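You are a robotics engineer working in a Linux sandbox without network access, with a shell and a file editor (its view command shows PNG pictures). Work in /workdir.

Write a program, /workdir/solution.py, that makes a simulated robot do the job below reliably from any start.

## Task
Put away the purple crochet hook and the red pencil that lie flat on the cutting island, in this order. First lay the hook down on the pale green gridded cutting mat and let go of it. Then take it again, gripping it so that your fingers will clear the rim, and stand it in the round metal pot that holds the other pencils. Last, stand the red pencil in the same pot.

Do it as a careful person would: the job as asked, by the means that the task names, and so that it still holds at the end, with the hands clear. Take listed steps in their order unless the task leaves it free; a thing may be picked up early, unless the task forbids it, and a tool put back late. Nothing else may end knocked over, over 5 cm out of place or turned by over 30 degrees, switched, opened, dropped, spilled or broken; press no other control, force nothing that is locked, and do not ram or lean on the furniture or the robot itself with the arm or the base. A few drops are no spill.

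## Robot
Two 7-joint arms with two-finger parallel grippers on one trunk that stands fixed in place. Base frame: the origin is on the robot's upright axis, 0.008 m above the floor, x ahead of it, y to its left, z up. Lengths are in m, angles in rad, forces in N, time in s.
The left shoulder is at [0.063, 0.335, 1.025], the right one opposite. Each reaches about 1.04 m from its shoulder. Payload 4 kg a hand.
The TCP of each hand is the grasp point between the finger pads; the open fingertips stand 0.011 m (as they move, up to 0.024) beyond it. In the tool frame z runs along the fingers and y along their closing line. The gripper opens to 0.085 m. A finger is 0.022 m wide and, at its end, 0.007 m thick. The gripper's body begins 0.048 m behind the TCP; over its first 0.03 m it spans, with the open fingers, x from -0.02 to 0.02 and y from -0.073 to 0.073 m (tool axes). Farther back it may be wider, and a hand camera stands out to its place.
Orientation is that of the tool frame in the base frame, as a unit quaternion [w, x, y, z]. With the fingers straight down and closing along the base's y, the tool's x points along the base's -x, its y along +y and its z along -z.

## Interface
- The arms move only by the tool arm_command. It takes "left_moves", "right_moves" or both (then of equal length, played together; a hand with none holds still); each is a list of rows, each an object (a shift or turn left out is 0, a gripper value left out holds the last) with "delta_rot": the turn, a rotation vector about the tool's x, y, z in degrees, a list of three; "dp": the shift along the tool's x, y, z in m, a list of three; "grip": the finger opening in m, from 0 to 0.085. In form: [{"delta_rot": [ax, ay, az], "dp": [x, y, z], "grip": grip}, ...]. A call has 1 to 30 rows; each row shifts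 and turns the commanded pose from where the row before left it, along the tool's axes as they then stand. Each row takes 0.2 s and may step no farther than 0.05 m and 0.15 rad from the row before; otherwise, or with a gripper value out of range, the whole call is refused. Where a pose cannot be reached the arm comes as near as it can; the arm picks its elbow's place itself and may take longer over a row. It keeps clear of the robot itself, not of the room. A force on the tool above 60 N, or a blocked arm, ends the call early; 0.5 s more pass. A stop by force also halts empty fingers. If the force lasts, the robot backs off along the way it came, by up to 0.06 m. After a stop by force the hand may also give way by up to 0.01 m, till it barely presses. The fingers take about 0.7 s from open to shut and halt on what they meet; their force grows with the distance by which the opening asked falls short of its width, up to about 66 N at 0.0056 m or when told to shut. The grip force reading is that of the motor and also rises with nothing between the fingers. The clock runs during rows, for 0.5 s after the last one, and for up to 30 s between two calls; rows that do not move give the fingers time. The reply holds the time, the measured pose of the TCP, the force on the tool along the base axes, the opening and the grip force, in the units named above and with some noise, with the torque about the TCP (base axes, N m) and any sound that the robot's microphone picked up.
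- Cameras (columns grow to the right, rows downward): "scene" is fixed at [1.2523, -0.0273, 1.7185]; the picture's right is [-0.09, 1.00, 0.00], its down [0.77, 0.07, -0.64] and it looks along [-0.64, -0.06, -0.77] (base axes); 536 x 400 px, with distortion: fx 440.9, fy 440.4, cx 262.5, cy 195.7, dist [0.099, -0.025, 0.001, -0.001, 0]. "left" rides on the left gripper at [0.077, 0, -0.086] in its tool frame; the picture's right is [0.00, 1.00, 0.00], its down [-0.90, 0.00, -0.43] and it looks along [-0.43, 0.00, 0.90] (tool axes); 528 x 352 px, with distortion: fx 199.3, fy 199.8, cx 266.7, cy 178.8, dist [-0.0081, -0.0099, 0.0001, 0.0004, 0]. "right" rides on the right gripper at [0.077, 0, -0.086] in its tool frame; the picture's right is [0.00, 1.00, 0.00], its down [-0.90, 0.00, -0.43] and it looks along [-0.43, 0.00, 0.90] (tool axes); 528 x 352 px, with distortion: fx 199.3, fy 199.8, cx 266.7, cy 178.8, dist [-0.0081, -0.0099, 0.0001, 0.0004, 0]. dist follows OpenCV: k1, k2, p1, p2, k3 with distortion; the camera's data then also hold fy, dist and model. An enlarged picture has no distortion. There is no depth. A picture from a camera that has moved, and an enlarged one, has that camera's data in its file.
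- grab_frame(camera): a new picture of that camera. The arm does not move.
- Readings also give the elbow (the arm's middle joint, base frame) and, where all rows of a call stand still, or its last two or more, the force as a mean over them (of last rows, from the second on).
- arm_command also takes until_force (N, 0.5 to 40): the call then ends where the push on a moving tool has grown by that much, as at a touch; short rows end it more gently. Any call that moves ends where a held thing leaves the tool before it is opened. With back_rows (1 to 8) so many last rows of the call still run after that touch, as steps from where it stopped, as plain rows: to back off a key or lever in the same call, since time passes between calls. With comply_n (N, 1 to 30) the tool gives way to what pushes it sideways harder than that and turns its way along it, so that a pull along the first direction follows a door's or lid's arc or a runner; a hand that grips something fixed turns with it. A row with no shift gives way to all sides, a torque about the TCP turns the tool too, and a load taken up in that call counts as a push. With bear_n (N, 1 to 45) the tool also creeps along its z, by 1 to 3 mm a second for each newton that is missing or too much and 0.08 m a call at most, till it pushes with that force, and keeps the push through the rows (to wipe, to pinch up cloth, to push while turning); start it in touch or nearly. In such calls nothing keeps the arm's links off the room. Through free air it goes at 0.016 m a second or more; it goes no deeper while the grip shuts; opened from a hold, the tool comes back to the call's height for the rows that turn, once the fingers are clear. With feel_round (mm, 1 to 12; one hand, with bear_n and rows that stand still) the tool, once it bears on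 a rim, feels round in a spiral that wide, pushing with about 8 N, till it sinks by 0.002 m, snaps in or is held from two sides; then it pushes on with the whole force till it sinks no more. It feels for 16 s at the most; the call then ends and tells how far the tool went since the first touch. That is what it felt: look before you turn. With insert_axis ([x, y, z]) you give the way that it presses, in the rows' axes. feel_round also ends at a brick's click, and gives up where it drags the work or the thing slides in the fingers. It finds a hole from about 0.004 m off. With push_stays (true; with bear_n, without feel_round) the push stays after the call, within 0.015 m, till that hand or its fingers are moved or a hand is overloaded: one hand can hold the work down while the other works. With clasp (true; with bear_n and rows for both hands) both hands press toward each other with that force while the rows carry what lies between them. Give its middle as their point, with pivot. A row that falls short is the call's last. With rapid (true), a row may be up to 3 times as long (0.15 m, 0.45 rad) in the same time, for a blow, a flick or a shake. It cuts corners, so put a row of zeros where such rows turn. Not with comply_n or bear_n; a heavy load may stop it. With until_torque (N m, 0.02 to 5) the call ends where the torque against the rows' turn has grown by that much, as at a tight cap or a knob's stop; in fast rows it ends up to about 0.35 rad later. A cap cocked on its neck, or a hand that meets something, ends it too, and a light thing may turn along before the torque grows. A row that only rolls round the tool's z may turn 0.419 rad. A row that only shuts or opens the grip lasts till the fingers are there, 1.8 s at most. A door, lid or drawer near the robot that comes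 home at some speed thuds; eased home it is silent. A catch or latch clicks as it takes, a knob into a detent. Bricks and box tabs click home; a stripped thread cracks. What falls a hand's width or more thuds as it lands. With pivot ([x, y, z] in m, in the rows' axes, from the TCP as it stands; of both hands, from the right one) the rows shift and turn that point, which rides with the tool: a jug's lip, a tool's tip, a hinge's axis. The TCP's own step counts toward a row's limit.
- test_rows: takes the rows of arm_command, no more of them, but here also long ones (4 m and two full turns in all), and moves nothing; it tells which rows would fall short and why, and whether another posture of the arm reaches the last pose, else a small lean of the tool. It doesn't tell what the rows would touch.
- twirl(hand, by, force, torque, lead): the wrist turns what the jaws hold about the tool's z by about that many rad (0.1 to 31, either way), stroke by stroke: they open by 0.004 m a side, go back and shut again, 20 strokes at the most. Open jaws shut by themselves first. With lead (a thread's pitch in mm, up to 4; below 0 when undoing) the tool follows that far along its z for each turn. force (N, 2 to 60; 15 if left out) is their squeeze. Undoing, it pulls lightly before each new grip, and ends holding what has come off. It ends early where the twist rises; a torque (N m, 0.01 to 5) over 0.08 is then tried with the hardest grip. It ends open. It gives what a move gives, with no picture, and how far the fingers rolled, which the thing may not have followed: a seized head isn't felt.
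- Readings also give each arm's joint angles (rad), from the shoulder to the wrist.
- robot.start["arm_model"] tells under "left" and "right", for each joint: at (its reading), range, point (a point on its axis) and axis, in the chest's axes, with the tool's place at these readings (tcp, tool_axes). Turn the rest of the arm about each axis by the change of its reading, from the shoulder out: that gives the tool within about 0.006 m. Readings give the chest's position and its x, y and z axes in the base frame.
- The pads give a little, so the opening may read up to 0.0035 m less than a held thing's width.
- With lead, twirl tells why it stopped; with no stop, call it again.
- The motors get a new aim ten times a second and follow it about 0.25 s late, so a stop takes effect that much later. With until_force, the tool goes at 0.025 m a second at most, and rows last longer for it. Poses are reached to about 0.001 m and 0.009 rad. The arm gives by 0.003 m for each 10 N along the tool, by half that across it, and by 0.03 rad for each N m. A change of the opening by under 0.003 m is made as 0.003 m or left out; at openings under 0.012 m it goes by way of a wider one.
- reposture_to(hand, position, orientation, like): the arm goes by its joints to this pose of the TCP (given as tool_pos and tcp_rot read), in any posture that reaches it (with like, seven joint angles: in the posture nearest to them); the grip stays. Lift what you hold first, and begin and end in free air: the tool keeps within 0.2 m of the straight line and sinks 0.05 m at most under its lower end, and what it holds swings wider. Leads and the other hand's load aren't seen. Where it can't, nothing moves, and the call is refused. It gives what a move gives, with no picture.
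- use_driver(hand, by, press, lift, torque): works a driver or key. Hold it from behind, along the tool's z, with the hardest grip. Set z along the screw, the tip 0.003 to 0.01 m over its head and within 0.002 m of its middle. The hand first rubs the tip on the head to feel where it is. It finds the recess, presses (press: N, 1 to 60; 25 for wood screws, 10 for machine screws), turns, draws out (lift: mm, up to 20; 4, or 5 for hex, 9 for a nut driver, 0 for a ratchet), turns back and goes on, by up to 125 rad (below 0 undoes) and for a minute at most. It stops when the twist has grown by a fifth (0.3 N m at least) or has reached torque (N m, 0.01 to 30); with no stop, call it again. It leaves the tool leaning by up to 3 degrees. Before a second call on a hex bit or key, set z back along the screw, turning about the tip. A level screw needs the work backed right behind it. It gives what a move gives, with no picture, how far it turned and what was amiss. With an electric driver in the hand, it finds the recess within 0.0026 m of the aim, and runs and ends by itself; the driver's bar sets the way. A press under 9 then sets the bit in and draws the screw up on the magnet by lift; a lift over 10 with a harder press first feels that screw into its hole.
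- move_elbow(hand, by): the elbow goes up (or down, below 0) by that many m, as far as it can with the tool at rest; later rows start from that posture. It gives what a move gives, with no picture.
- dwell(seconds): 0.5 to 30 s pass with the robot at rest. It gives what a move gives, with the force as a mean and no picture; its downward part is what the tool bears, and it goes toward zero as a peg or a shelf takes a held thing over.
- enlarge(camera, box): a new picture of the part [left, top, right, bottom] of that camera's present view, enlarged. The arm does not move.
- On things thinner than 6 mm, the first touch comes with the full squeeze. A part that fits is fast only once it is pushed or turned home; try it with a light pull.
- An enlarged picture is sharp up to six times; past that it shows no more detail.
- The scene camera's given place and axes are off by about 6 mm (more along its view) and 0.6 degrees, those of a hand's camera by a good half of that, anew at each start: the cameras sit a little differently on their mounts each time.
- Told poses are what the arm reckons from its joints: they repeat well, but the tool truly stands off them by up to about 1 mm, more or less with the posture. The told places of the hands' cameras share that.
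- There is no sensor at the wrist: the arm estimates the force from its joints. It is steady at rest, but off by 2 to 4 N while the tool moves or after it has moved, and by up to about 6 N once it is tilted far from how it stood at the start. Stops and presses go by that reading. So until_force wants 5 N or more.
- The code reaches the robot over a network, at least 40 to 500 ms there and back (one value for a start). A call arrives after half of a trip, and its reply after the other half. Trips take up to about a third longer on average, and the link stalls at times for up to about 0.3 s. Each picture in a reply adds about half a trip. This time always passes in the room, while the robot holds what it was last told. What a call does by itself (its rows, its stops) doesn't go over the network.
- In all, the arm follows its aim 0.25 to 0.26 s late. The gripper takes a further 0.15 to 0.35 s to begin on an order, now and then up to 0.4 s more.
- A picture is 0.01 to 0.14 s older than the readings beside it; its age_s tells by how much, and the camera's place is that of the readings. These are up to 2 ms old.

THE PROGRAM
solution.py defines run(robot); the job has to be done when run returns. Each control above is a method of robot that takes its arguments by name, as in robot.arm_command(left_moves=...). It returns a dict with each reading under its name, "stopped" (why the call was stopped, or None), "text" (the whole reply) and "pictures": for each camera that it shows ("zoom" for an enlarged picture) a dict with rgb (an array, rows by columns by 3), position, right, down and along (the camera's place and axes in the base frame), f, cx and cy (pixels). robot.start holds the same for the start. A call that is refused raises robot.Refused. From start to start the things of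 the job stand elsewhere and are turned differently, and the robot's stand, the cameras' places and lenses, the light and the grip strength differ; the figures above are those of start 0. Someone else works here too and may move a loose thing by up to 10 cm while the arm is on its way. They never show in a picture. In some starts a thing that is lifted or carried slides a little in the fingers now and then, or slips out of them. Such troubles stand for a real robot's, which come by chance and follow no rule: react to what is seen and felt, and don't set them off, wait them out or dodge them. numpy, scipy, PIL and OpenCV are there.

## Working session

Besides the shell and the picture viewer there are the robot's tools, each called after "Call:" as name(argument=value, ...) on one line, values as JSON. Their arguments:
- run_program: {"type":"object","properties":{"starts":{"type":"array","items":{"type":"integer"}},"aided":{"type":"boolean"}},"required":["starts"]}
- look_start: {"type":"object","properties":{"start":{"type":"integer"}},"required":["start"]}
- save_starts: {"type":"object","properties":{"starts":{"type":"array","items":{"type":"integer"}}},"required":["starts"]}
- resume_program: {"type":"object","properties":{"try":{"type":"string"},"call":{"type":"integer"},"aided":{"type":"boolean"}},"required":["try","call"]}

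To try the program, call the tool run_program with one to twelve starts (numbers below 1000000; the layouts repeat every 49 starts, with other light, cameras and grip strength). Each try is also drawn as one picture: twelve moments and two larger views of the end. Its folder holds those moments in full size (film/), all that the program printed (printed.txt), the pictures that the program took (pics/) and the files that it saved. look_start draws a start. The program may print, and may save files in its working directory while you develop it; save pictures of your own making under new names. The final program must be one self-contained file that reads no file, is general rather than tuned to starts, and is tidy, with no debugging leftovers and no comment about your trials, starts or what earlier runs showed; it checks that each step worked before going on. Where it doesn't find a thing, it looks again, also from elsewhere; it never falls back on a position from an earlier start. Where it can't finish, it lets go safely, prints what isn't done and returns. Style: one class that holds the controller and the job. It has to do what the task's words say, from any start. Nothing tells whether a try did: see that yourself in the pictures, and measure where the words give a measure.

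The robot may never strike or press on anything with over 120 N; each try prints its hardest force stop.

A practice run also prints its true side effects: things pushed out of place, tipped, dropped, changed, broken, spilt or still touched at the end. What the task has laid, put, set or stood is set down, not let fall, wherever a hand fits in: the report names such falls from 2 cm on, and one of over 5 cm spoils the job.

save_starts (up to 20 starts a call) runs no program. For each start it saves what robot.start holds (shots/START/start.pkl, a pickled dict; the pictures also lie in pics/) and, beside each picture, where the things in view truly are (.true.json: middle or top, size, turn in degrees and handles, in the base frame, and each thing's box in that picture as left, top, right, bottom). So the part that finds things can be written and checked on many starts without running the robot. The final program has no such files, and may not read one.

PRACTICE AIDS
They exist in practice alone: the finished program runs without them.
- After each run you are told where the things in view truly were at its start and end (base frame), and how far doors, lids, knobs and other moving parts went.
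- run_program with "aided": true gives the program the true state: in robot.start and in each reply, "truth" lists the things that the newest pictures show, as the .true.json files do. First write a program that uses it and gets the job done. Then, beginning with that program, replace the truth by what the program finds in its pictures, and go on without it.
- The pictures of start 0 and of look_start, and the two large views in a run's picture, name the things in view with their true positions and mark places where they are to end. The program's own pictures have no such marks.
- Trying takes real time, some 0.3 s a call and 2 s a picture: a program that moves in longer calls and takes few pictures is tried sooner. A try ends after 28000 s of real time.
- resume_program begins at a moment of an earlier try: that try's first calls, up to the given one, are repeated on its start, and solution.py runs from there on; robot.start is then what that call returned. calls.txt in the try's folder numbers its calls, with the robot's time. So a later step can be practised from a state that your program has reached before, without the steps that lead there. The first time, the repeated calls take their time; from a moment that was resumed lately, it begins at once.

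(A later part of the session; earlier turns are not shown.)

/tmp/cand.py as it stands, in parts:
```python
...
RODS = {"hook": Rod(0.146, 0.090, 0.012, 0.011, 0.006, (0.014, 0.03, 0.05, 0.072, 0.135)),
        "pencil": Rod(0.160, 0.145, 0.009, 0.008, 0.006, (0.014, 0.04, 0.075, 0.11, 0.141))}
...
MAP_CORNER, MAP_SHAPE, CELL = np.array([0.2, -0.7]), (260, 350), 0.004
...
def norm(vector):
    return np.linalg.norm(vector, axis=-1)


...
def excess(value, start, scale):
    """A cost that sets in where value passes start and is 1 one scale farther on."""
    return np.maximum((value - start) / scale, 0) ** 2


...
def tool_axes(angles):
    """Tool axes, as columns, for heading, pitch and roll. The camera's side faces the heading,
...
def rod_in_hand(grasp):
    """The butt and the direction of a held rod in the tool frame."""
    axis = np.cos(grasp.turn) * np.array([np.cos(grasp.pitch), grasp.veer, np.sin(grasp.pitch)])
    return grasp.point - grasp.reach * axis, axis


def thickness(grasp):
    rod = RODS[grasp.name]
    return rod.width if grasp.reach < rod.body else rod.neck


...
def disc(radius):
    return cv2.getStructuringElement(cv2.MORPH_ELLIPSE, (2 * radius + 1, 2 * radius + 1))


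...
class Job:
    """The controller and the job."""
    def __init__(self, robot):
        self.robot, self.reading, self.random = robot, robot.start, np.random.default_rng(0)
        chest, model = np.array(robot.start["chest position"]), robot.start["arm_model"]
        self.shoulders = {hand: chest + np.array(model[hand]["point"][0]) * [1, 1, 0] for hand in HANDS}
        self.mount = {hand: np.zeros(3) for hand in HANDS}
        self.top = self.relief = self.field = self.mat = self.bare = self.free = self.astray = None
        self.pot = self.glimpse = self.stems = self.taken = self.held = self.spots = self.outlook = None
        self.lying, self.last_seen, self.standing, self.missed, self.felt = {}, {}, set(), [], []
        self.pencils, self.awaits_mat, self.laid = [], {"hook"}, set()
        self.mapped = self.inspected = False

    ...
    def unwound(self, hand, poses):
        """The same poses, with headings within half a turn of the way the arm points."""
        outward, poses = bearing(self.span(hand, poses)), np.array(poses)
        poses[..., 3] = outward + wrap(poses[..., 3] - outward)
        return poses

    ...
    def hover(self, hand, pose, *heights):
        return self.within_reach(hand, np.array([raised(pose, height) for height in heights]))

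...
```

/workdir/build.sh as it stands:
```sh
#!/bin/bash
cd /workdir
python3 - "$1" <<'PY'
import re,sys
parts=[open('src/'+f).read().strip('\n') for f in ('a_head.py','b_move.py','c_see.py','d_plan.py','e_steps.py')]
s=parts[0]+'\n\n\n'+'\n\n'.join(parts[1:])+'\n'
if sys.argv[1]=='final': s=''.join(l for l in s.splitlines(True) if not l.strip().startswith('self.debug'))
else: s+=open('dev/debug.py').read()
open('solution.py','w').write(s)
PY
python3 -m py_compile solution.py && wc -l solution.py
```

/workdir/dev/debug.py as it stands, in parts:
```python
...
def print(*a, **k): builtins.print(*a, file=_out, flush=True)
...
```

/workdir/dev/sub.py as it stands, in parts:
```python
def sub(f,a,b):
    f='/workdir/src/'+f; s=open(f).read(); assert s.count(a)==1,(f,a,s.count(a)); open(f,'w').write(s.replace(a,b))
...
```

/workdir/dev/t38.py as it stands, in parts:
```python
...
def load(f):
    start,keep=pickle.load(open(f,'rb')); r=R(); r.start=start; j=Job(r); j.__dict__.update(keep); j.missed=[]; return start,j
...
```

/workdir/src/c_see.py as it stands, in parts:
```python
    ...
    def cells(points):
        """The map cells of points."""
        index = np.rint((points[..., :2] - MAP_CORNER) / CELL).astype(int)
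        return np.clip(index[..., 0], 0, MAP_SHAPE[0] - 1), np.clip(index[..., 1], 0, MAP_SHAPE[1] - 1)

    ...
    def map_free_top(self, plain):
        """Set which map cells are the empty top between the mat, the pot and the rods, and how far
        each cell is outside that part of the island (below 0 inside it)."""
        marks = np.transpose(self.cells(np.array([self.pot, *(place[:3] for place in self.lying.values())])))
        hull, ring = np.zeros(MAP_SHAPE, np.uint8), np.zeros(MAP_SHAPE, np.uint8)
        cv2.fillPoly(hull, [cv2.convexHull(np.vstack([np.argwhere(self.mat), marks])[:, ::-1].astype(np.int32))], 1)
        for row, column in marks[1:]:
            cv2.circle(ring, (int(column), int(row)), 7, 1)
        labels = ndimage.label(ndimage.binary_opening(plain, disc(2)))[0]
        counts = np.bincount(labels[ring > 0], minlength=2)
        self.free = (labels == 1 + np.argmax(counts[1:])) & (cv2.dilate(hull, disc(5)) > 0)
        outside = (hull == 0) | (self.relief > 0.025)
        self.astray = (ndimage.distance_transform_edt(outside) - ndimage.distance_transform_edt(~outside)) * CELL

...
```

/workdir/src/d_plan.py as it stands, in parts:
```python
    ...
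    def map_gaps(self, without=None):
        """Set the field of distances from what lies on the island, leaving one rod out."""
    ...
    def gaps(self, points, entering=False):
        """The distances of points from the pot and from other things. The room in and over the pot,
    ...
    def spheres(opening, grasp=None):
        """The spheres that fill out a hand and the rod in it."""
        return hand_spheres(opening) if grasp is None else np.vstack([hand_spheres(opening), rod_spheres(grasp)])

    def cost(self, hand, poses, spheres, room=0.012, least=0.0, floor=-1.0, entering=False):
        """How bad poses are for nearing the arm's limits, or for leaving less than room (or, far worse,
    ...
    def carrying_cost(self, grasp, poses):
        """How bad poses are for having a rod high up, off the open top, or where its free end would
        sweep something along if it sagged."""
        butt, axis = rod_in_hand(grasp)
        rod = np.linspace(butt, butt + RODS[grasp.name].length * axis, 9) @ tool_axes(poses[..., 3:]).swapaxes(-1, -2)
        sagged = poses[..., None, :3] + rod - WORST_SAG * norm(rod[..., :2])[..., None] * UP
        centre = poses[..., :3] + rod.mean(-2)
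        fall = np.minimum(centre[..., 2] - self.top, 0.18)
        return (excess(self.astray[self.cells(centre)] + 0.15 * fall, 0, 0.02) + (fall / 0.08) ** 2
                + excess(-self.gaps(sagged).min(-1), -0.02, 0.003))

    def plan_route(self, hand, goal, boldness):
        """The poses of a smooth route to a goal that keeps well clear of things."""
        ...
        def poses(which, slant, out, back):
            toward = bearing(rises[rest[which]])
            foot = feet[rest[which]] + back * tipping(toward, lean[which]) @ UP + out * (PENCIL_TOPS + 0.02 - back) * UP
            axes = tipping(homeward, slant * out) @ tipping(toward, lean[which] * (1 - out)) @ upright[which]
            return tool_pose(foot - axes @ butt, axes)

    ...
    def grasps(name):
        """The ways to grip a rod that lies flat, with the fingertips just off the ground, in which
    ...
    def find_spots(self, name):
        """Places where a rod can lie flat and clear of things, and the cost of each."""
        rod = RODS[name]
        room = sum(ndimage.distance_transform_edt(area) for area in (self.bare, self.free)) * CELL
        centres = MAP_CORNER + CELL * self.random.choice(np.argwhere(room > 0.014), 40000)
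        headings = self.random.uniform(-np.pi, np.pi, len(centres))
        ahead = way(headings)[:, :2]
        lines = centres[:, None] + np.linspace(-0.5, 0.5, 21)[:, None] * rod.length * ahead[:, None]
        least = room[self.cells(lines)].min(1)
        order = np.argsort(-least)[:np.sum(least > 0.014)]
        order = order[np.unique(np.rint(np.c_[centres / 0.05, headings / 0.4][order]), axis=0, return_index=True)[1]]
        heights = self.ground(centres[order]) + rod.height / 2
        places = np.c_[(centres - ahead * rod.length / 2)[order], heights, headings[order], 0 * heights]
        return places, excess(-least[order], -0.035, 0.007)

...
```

```bash
cd /workdir && cat dev/debug.py; ls dev
```

```text
# ---- DEV ONLY ----
import pickle, time, traceback
np.set_printoptions(precision=4, suppress=True, linewidth=220)
import builtins
_out = open('dbg.txt', 'w')
def print(*a, **k): builtins.print(*a, file=_out, flush=True)
class Proxy:
    def __init__(s, r):
        s.r, s.start, s.Refused, s.log, s.seen, s.clock = r, r.start, r.Refused, [], {}, 0; s.tag = ''
        s.note(r.start)
    def note(s, r):
        s.clock = r.get('clock', s.clock)
        for t in r.get('truth', []):
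            n = t['name']
            if 'centre' not in t and n != 'cutting mat': continue
            if n == 'pencil' and abs(t['size'][2] - 0.16) < 0.001 and (t['tilt'] > 25 or 'pencil pot' in s.seen and 'white' in s.seen and norm(np.array(t['centre']) - s.seen['white']['centre']) > 0.012): n = 'red'
            if n == 'pencil' and abs(t['size'][2] - 0.16) < 0.001: n = 'white'
            if n in ('pencil', 'thread tangle', 'cutting mat') and 'centre' in t: continue
            old = s.seen.get(n)
            if old and 'centre' in t and 'centre' in old and norm(np.array(t['centre']) - old['centre']) > 0.004 and (n not in ('red', 'crochet hook') or not s.job.held and 'stand' not in s.tag and 'lay' not in s.tag) and 'portfolio' not in n and 'book' not in n and 'pattern' not in n:
                print('[%d %.0f] MOVED' % (len(s.log) + 1, s.clock), n, old['centre'], old.get('yaw'), '->', t['centre'], t.get('yaw'), t.get('tilt'), s.tag)
            s.seen[n] = t
    def __getattr__(s, name):
        f = getattr(s.r, name)
        def call(**k):
            r = f(**k); s.note(r)
            s.log.append((name, {a: b for a, b in k.items() if 'moves' not in a}, r, getattr(s, 'tag', '')))
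            return r
        return call
def _traced(name, show):
    f = getattr(Job, name)
    def g(self, *a, **k):
        t0 = time.process_time(); old = getattr(self.robot, 'tag', ''); self.robot.tag = old + '/' + name
        try: r = f(self, *a, **k)
        except Trouble as e:
            if not hasattr(e, 'told'): e.told = 1; print('[%d %.0f] !! %s: %s' % (len(self.robot.log), self.robot.clock, self.robot.tag, e), str(getattr(self, 'debug', ''))[:200].replace('\n', ' '))
            raise
        finally: self.robot.tag = old
        o = show(self, a, r)
        if o is not None: print('[%d %.0f] %s %s' % (len(self.robot.log), self.robot.clock, name, o))
        return r
    setattr(Job, name, g)
def _true(self, name):
    t = self.robot.seen.get('crochet hook' if name == 'hook' else 'red')
    return t and (np.array(t['centre']), np.radians(t['yaw'] + (90 if name == 'hook' else -90)), t['tilt'])
def _rod(self, a, r):
    if r is None: return a[0] + ' None %s' % (_true(self, a[0]),)
    o = '%s %s %s' % (a[0], r, np.round(self.debug, 2)); t = _true(self, a[0])
    if t:
        e = r[:3] + way(r[3]) * RODS[a[0]].length / 2 - t[0]
        o += ' err al %.1f ac %.1f z %.1f an %.1f' % (1000 * e @ way(t[1]), 1000 * e @ way(t[1] + np.pi / 2), 1000 * e[2], np.degrees(wrap(r[3] - t[1])))
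    return o
def _pot(self, a, r):
    t = self.robot.seen.get('pencil pot')
    return '%s %s %s' % (r, np.round(self.debug, 2), '' if r is None or not t else ((r + 0.06 * UP - t['centre']) * 1000).round(1))
def _st(self, h): return '%s F%s' % (self.pose(h).round(3), self.reading[h + '_contact_force'])
_traced('find_rod', _rod); _traced('find_pot', _pot)
def _hold(self, a, r):
    g = self.held; t = _true(self, g.name); o = None
    if t:
        tcp, ax = self.frame(g.hand); b, d = rod_in_hand(g); c = (t[0] - tcp) @ ax - (b + d * RODS[g.name].length / 2)
        o = '%s w%.4f centre err al %.1f ac %.1f y %.1f' % (g.name, self.opening(g.hand), 1000 * c @ d, 1000 * c @ np.cross(d, [0, 1, 0]), 1000 * c[1])
    return o if 'stand' in self.robot.tag or 'lay' in self.robot.tag else None
_traced('check_hold', _hold)
def _mh(self, a, r):
    g = self.taken; t = _true(self, g.name); self.robot.log[-1][2]['job'] = (tuple(g), self.frame(g.hand), self.opening(g.hand), t); o = ''
    if t:
        tcp, ax = self.frame(g.hand); c = (t[0] - tcp) @ ax - g.point
        o = 'true swing %.1f' % np.degrees(np.arctan2(c[2], c[0]) - g.pitch)
    return '%s %s %s %s' % (g.name, r is not None, np.round(self.debug, 2), o)
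_traced('measure_hold', _mh); _traced('glimpse_pot', lambda s, a, r: None)
def _conf(self, a, r):
    self.debug = self.debug[1:]; return _rod(self, a[1:], r)
_traced('confirm', _conf)
def _stand(self, a, r):
    for n, k in (('hook', 'crochet hook'), ('pencil', 'red')):
        t = self.robot.seen.get(k)
        if n in self.standing and t: print('   FINAL', n, ((np.array(t['centre']) - self.robot.seen['pencil pot']['centre']) * 1000).round(), 'span', round(t['foot_top_z'][1] - t['foot_top_z'][0], 3), t['tilt'])
_traced('inspect_pot', _stand)
_traced('find_pencils', lambda s, a, r: len(r)); _traced('find_shafts', lambda s, a, r: len(r))
_traced('find_standing', lambda s, a, r: '%s %.2f' % (a[0], s.debug) if s.debug > 0.3 else None)
_traced('choose_grasp', lambda s, a, r: '%s %s reach %.3f turn %.0f pitch %.0f roll %.0f skew %.0f %s' % (r[0].name, r[0].hand, r[0].reach, np.degrees(r[0].turn), np.degrees(r[0].pitch), np.degrees(r[1]), np.degrees(r[2]), np.round(s.debug, 1)))
_traced('touch', lambda s, a, r: '%s %s' % (r, _st(s, a[0])) + (' %s %.1f' % ('dz' if s.robot.tag.endswith('stand') else 'over', 1000 * (s.pose(a[0])[2] - a[1]))))
_traced('pick', lambda s, a, r: None)
_traced('feel_top', lambda s, a, r: np.round(1000 * (np.array(s.felt) + 0.06 - s.robot.seen['pencil pot']['centre'][2]), 1))
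_traced('untangle', lambda s, a, r: 'reposture %s' % s.reading[a[0] + '_joint angles'] if s.robot.log and s.robot.log[-1][0] == 'reposture_to' else None)
for _n in ('lay', 'recover', 'survey', 'stand', 'travel', 'locate'):
    if hasattr(Job, _n): _traced(_n, lambda s, a, r: None)
def run(robot):
    p = Proxy(robot); j = p.job = Job(p)
    try: j.run()
    except Exception: print(traceback.format_exc()); builtins.print(traceback.format_exc()[-300:])
    finally:
        keep = {k: v for k, v in j.__dict__.items() if k not in ('robot', 'field', 'held', 'taken')}
        pickle.dump((robot.start, p.log[:260], keep), open('log.pkl', 'wb'))
        print('END', p.clock, len(p.log), 'standing', j.standing, 'cpu', time.process_time())
_traced('plan_entry', lambda s, a, r: '%s cost %.1f' % (a[0].name, r[0]) if s.held else None)
arm.py
base.py
calls.py
clear.py
cloud1.pkl
cloud11.pkl
cloud14.pkl
cloud16.pkl
cloud17.pkl
cloud18.pkl
cloud19.pkl
cloud2.pkl
cloud21.pkl
cloud22.pkl
cloud27.pkl
cloud7.pkl
common.py
data.py
debug.py
entry_ev.py
evsum.py
exp.sh
exp_pen.py
exp_rel.py
exp_show.py
flip.py
h1.pkl
h11.pkl
h14.pkl
h16.pkl
h17.pkl
h18.pkl
h19.pkl
h2.pkl
h21.pkl
h22.pkl
h27.pkl
h7.pkl
hold.py
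hold_ev.py
holds.pkl
lint.py
m1.pkl
m11.pkl
m14.pkl
m16.pkl
m17.pkl
m18.pkl
m19.pkl
m2.pkl
m21.pkl
m22.pkl
m27.pkl
m7.pkl
matpics.py
matpics2.py
mk_holds.py
mk_states.py
mont.py
off.py
own.py
peek.py
pencils.py
pens.py
pics.py
post.py
post2.py
potmove.py
rel.py
relief.py
replay.py
rim.py
scn.py
skid.py
skid2.py
skid3.py
skid4.py
slips.py
states.pkl
stemstat.py
sub.py
sum.sh
swivel.py
t1.py
t10.py
t11.py
t2.py
t20.py
t21.py
t22.py
t23.py
t24.py
t25.py
t26.py
t27.py
t28.py
t29.py
t3.py
t30.py
t31.py
t32.py
t33.py
t34.py
t35.py
t36.py
t37.py
t38.py
t4.py
t5.py
t6.py
t7.py
t8.py
t9.py
trace.py
track.py
```

```bash
cd /workdir && cat dev/slips.py; python3 - <<'EOF'
import pickle,numpy as np
st,log,keep=pickle.load(open('runs/057_start316/log.pkl','rb'))
for i in list(range(158,164))+list(range(218,232)):
    n,k,r,tag=log[i]
    if n=='arm_command':
        print(i+1,tag,k,r['clock'],r['right_tool_pos'],r['right_grip_width'],r['right_grip_force'],r['right_contact_force'],r['stopped'])
        t=r['text']; 
        import re
        print('    ',[l for l in t.split('\n') if 'sound' in l or 'heard' in l or 'thud' in l])
        for x in r.get('truth',[]):
            if x['name']=='pencil' and abs(x['size'][2]-0.16)<0.001 and x['tilt']>20: print('      ',x['centre'],x['tilt'],x['foot_top_z'])
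EOF
```

```text
import pickle,numpy as np,sys,os
for d in sys.argv[1:]:
    if not os.path.exists(d+'/log.pkl') or os.path.getsize(d+'/log.pkl')<1000: continue
    try: start,log,keep=pickle.load(open(d+'/log.pkl','rb'))
    except Exception: continue
    pot=None; t0=0; white=None; o=[]
    def rod(r,name):
        c=[t for t in r.get('truth',[]) if t['name']==name and (name!='pencil' or abs(t['size'][2]-.16)<.001 and (t['tilt']>20 or np.linalg.norm((t['centre']-pot))>.06))]
        return np.array(c[0]['centre']) if c else None
    w0=0.08
    for i,(n,k,r,tag) in enumerate(log):
        for t in r.get('truth',[]):
            if t['name']=='pencil pot' and 'centre' in t: pot=np.array(t['centre'])
        if 'clock' not in r or pot is None: continue
        if tag=='/pick/touch': h=min(('left','right'),key=lambda h:r[h+'_tool_pos'][2]); armed=True
        if tag=='/pick' and 'h' in dir() and armed and .003<r[h+'_grip_width']<.0135:
            t0=r['clock']; p0=np.array(r[h+'_tool_pos']); w=r[h+'_grip_width']; name='pencil' if .007<w<.01 else 'crochet hook'; armed=False
        if 'left the tool' in (r.get('stopped') or ''):
            p=np.array(r[h+'_tool_pos']); e=[rod(l[2],name) for l in log[i:i+14]]; e=[x for x in e if x is not None]
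            print(d[5:],i+1,tag,name[0],'t+%.1f'%(r['clock']-t0),'moved %.2f h %.2f'%(np.linalg.norm((p-p0)[:2]),p[2]-p0[2]),'tcp-pot',(p-pot)[:2].round(2),'landed-tcp',(e[-1]-p)[:2].round(2) if e else None, 'z%.3f'%(e[-1][2]-pot[2]+.06) if e else '')
159 /pick {} 328.7 [0.7352, 0.2358, 0.9903] 0.0088 83.4 [2.0, -3.2, 0.2] None
     []
       [0.792, 0.265, 0.967] 90 [0.963, 0.971]
161 /stand/travel {} 337.2 [0.6711, -0.0846, 1.2442] 0.0088 82.7 [2.8, -1.4, 0.0] None
     []
162 /stand/travel {} 339.4 [0.6831, -0.1398, 1.3012] 0.0 60.9 [3.6, -2.4, 1.0] stopped in row 8 (right hand): the held thing left the tool; the commanded pose is now the measured one
     ['heard: thud']
       [0.681, -0.002, 0.977] 90 [0.971, 0.983]
163 /recover {} 341.8 [0.6829, -0.14, 1.3016] 0.016 0.0 [3.8, -2.2, 0.3] None
     []
       [0.681, -0.004, 0.976] 90 [0.97, 0.982]
219 /pick {} 447.7 [0.7415, 0.2072, 0.9889] 0.0088 0.8 [3.6, -1.4, 0.8] None
     []
       [0.775, 0.26, 0.952] 75 [0.926, 0.978]
221 /stand/travel {} 455.5 [0.6612, -0.0539, 1.1743] 0.0077 82.9 [2.3, -1.1, 0.5] None
     []
       [0.678, -0.05, 1.104] 23 [1.028, 1.18]
222 /stand/travel {} 461.0 [0.6534, -0.2265, 1.2715] 0.0077 82.8 [3.2, -5.5, 1.2] None
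     []
       [0.71, -0.21, 1.229] 37 [1.162, 1.296]
223 /stand/travel {} 461.9 [0.6533, -0.2277, 1.2695] 0.0077 82.8 [3.5, -4.4, 0.6] None
     []
       [0.71, -0.21, 1.227] 37 [1.16, 1.293]
229 /stand/travel {} 469.2 [0.6573, -0.1108, 1.2101] 0.0 65.5 [2.5, -0.4, 1.2] stopped in row 19 (right hand): the held thing left the tool; the commanded pose is now the measured one
     ['heard: thud']
       [0.74, -0.091, 0.928] 90 [0.924, 0.932]
230 /recover {} 470.7 [0.6572, -0.1106, 1.2102] 0.016 0.1 [2.6, -0.3, 0.2] None
     []
       [0.74, -0.091, 0.928] 90 [0.924, 0.932]
232 /locate/travel {} 477.6 [0.5492, -0.1505, 1.2255] 0.016 0.1 [1.7, -3.2, 0.5] None
     []
       [0.74, -0.091, 0.928] 90 [0.924, 0.932]
```

```bash
cd /workdir && cat > solution.py <<'EOF'
def run(robot):
    robot.dwell(seconds=1)
EOF
```

```text
(no output)
```

Call:
resume_program(try="057_start316", call=226, aided=true)

```text
start 316: the program ran to its end; ended at 465 s after 1 calls; force stops 0; side effects: pencil is still touched; picture: runs/058_start316/film.png
truly, at the start (base frame, m): crochet hook middle [0.865, -0.082, 0.93], turned -116.0 degrees; cutting mat top [0.896, 0.218, 0.927], turned 132.0 degrees; pencil middle [0.787, -0.216, 0.928], turned -47.0 degrees; pattern portfolio middle [0.562, 0.074, 0.968], turned -46.0 degrees; pattern portfolio middle [0.567, 0.067, 0.96], turned -34.0 degrees; pattern portfolio middle [0.565, 0.066, 0.949], turned -44.0 degrees; pattern portfolio middle [0.57, 0.078, 0.939], turned -33.0 degrees; pattern portfolio middle [0.575, 0.062, 0.93], turned -41.0 degrees; thimble middle [0.747, 0.292, 0.938], turned 132.0 degrees; pencil middle [0.696, -0.176, 1.02], turned -48.0 degrees; pencil middle [0.669, -0.202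, 1.008], turned -48.0 degrees; pencil middle [0.671, -0.234, 1.012], turned -48.0 degrees; pencil middle [0.728, -0.183, 1.016], turned -48.0 degrees
truly, at the end (base frame, m): crochet hook middle [0.695, -0.245, 1.0], turned -13.0 degrees; cutting mat top [0.896, 0.218, 0.927], turned 132.0 degrees; pencil middle [0.71, -0.21, 1.227], turned -158.0 degrees; pencil middle [0.696, -0.176, 1.02], turned -48.0 degrees; pencil middle [0.671, -0.234, 1.012], turned -48.0 degrees; pencil middle [0.669, -0.202, 1.008], turned -48.0 degrees; pencil middle [0.721, -0.248, 1.015], turned -48.0 degrees; pencil middle [0.728, -0.183, 1.016], turned -48.0 degrees; pencil middle [0.737, -0.233, 1.011], turned -49.0 degrees; pencil pot middle [0.705, -0.215, 0.984], turned -48.0 degrees; pin box middle [0.901, -0.254, 0.937], turned -48.0 degrees; thread catcher middle [0.697, -0.385, 0.795], turned -48.0 degrees; pattern portfolio middle [0.567, 0.067, 0.96], turned -34.0 degrees; pattern portfolio middle [0.562, 0.074, 0.968], turned -46.0 degrees; pattern portfolio middle [0.565, 0.066, 0.949], turned -44.0 degrees
```

Call:
resume_program(try="057_start316", call=232, aided=true)

```text
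start 316: the program ran to its end; ended at 482 s after 1 calls; force stops 0; side effects: none; picture: runs/059_start316/film.png
truly, at the start (base frame, m): crochet hook middle [0.865, -0.082, 0.93], turned -116.0 degrees; cutting mat top [0.896, 0.218, 0.927], turned 132.0 degrees; pencil middle [0.787, -0.216, 0.928], turned -47.0 degrees; pattern portfolio middle [0.562, 0.074, 0.968], turned -46.0 degrees; pattern portfolio middle [0.567, 0.067, 0.96], turned -34.0 degrees; pattern portfolio middle [0.565, 0.066, 0.949], turned -44.0 degrees; pattern portfolio middle [0.57, 0.078, 0.939], turned -33.0 degrees; pattern portfolio middle [0.575, 0.062, 0.93], turned -41.0 degrees; thimble middle [0.747, 0.292, 0.938], turned 132.0 degrees; pencil middle [0.696, -0.176, 1.02], turned -48.0 degrees; pencil middle [0.669, -0.202, 1.008], turned -48.0 degrees; pencil middle [0.671, -0.234, 1.012], turned -48.0 degrees; pencil middle [0.728, -0.183, 1.016], turned -48.0 degrees
truly, at the end (base frame, m): crochet hook middle [0.695, -0.245, 1.0], turned -13.0 degrees; cutting mat top [0.896, 0.218, 0.927], turned 132.0 degrees; pencil middle [0.578, -0.087, 0.976], turned -114.0 degrees; pencil middle [0.671, -0.234, 1.012], turned -48.0 degrees; pencil middle [0.669, -0.202, 1.008], turned -48.0 degrees; pencil middle [0.696, -0.176, 1.02], turned -48.0 degrees; pencil middle [0.721, -0.248, 1.015], turned -48.0 degrees; pencil middle [0.728, -0.183, 1.016], turned -48.0 degrees; pencil middle [0.737, -0.233, 1.011], turned -49.0 degrees; pencil pot middle [0.705, -0.215, 0.984], turned -48.0 degrees; pattern portfolio middle [0.567, 0.067, 0.96], turned -34.0 degrees; pattern portfolio middle [0.562, 0.074, 0.968], turned -46.0 degrees; pattern portfolio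 middle [0.565, 0.066, 0.949], turned -44.0 degrees; pattern portfolio middle [0.575, 0.062, 0.93], turned -41.0 degrees; pattern portfolio middle [0.57, 0.078, 0.939], turned -33.0 degrees; thread catcher middle [0.697, -0.385, 0.795], turned -48.0 degrees
```

```bash
cd /workdir && ./build.sh final && cp solution.py old.py && python3 - <<'EOF'
import sys; sys.path.insert(0,'dev')
from sub import *
sub('d_plan.py','''        """How bad poses are for having a rod high up, off the open top, or where its free end would
        sweep something along if it sagged."""''','''        """How bad poses are for having a rod high up, off the open top, or where its free end would
        sweep or drag something along if it sagged."""''')
sub('d_plan.py','''        centre = poses[..., :3] + rod.mean(-2)
''','''        centre, clear = poses[..., :3] + rod.mean(-2), np.maximum(self.room[self.cells(sagged)], sagged[..., 2] - self.top)
''')
sub('d_plan.py','''        centre, clear = poses[..., :3] + rod.mean(-2), np.maximum(self.room[self.cells(sagged)], sagged[..., 2] - self.top)
''','''        clear = np.maximum(self.room[self.cells(sagged)], sagged[..., 2] - self.top)
        centre = poses[..., :3] + rod.mean(-2)
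''')
sub('d_plan.py','''                + excess(-self.gaps(sagged).min(-1), -0.02, 0.003))''','''                + excess(-self.gaps(sagged).min(-1), -0.02, 0.003) + excess(-clear.min(-1), -0.012, 0.002))''')
sub('d_plan.py','''        rod = RODS[name]
        room = sum(ndimage.distance_transform_edt(area) for area in (self.bare, self.free)) * CELL
        centres = MAP_CORNER + CELL * self.random.choice(np.argwhere(room > 0.014), 40000)''','''        rod = RODS[name]
        centres = MAP_CORNER + CELL * self.random.choice(np.argwhere(self.room > 0.014), 40000)''')
sub('d_plan.py','least = room[self.cells(lines)].min(1)','least = self.room[self.cells(lines)].min(1)')
sub('c_see.py','''        """Set which map cells are the empty top between the mat, the pot and the rods, and how far
        each cell is outside that part of the island (below 0 inside it)."""''','''        """Set which map cells are the empty top between the mat, the pot and the rods, how much flat
        room there is round each cell, and how far it is outside that part of the island (below 0 inside it)."""''')
sub('c_see.py','''        outside = (hull == 0) | (self.relief > 0.025)
''','''        self.room = sum(ndimage.distance_transform_edt(area) for area in (self.bare, self.free)) * CELL
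        outside = (hull == 0) | (self.relief > 0.025)
''')
sub('b_move.py','self.bare = self.free = self.astray = None','self.bare = self.free = self.room = self.astray = None')
EOF
./build.sh final && cp solution.py cand.py && cat > dev/route_ev.py <<'EOF'
import pickle,numpy as np,sys,types,importlib,re,os
sys.path.insert(0,'/workdir')
from scipy import ndimage
mods=[importlib.import_module(m) for m in sys.argv[1].split(',')]
tot=[[] for m in mods]
for d in sys.argv[2:]:
    try: start,log,keep=pickle.load(open(d+'/log.pkl','rb'))
    except Exception: continue
    del log
    g=None; trips=[]
    for l in open(d+'/dbg.txt'):
        m=re.search(r'choose_grasp (\w+) (\w+) reach (\S+) turn (\S+) pitch (\S+)',l)
        if m: g=m.groups(); ps=[]
        m=re.search(r'touch \w+ \[(.*?)\].*over',l)
        if m and g:
            ps.append(np.array(m.group(1).split(),float))
            if len(ps)==2: trips.append((g,ps))
    for g,ps in trips:
        o='%s %s %s %s'%(d[5:],g[0][0],g[1][0],g[2])
        for k,S in enumerate(mods):
            j=S.Job(types.SimpleNamespace(start=start))
            for a in ('top','relief','mat','bare','free','astray','pot'): setattr(j,a,keep[a])
            j.room=sum(ndimage.distance_transform_edt(a) for a in (j.bare,j.free))*S.CELL
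            j.map_gaps()
            G=[x for x in j.grasps(g[0]) if x.hand==g[1] and abs(x.reach-float(g[2]))<1e-4 and abs(np.degrees(x.turn)-float(g[3]))<1 and abs(np.degrees(x.pitch)-float(g[4]))<1][0]
            j.held=G; a=j.unwound(G.hand,j.hover(G.hand,ps[0],S.HOVER)[0]); b=j.hover(G.hand,ps[1],S.HOVER)[0]
            j.pose=lambda h:a; j.opening=lambda h:S.thickness(G)
            try: r=j.plan_route(G.hand,b,1)
            except S.Trouble: o+=' | noroute'; continue
            butt,axis=S.rod_in_hand(G); ends=np.array([butt,butt+S.RODS[G.name].length*axis])[int(G.reach<0.06+0.02*(g[0]=='pencil'))]
            v=S.tool_axes(r[:,3:])@ends; tip=r[:,:3]+v-0.42*S.norm(v[:,:2])[:,None]*S.UP
            cloth=ndimage.binary_opening(j.mat&~j.bare,S.disc(3))
            low=(tip[:,2]<j.top+0.007); dl=S.norm(np.diff(tip[:,:2],axis=0))
            drag=(dl*(low&cloth[j.cells(tip)])[1:]).sum(); cen=r[:,:3]+S.tool_axes(r[:,3:])@(butt+S.RODS[G.name].length/2*axis)
            c=j.cost(G.hand,r,j.spheres(S.thickness(G),G))
            tot[k].append((drag,(dl*low[1:]).sum(),cen[:,2].max()-j.top,c.max()-max(c[0],c[-1]),j.astray[j.cells(cen)].max()))
            o+=' | cloth %3.0f any %3.0f h %3.0f c %4.1f out %3.0f'%(1000*drag,1000*tot[k][-1][1],1000*tot[k][-1][2],tot[k][-1][3],1000*tot[k][-1][4])
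        if any(t and t[-1][0]>0.01 for t in tot) or 'noroute' in o: print(o,flush=True)
for t in tot:
    t=np.array(t); print(len(t),'mean',t.mean(0).round(4),'max',t.max(0).round(3),'cloth>3cm',(t[:,0]>0.03).sum())
EOF
nproc; time python3 dev/route_ev.py old,cand runs/057_* runs/056_*
```

```text
1380 solution.py
1381 solution.py
2
057_start169 h l 0.014 | cloth  63 any 123 h  98 c  0.0 out -37 | cloth   0 any  62 h 112 c  0.0 out -23
057_start218 h l 0.030 | cloth  28 any  92 h  86 c  0.0 out -34 | cloth   0 any  42 h 104 c  0.0 out -34
057_start316 h l 0.014 | cloth  54 any 108 h  94 c  0.0 out -34 | cloth   0 any  32 h 116 c  0.0 out -22
057_start365 h l 0.014 | cloth  34 any 103 h  94 c  0.0 out -43 | cloth   0 any  44 h 116 c  0.0 out -43
056_start158 h l 0.014 | cloth  16 any 109 h  71 c  0.0 out -32 | cloth   0 any  65 h  85 c  0.0 out -32
056_start365 h l 0.014 | cloth  56 any 140 h  85 c  0.0 out -40 | cloth   0 any  74 h 113 c  0.0 out -40
056_start365 p l 0.110 | cloth  16 any  69 h 104 c  0.0 out -64 | cloth   0 any  24 h 112 c  0.0 out -63
69 mean [ 0.0039  0.072   0.088   0.0144 -0.021 ] max [0.063 0.328 0.161 0.735 0.086] cloth>3cm 4
69 mean [ 0.      0.0379  0.0986  0.0049 -0.0202] max [0.    0.099 0.155 0.159 0.084] cloth>3cm 0
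real	1m11.604s
user	1m0.086s
sys	0m5.977s
```

```bash
cd /workdir && rm old.py cand.py && ./build.sh
```

```text
1488 solution.py
```

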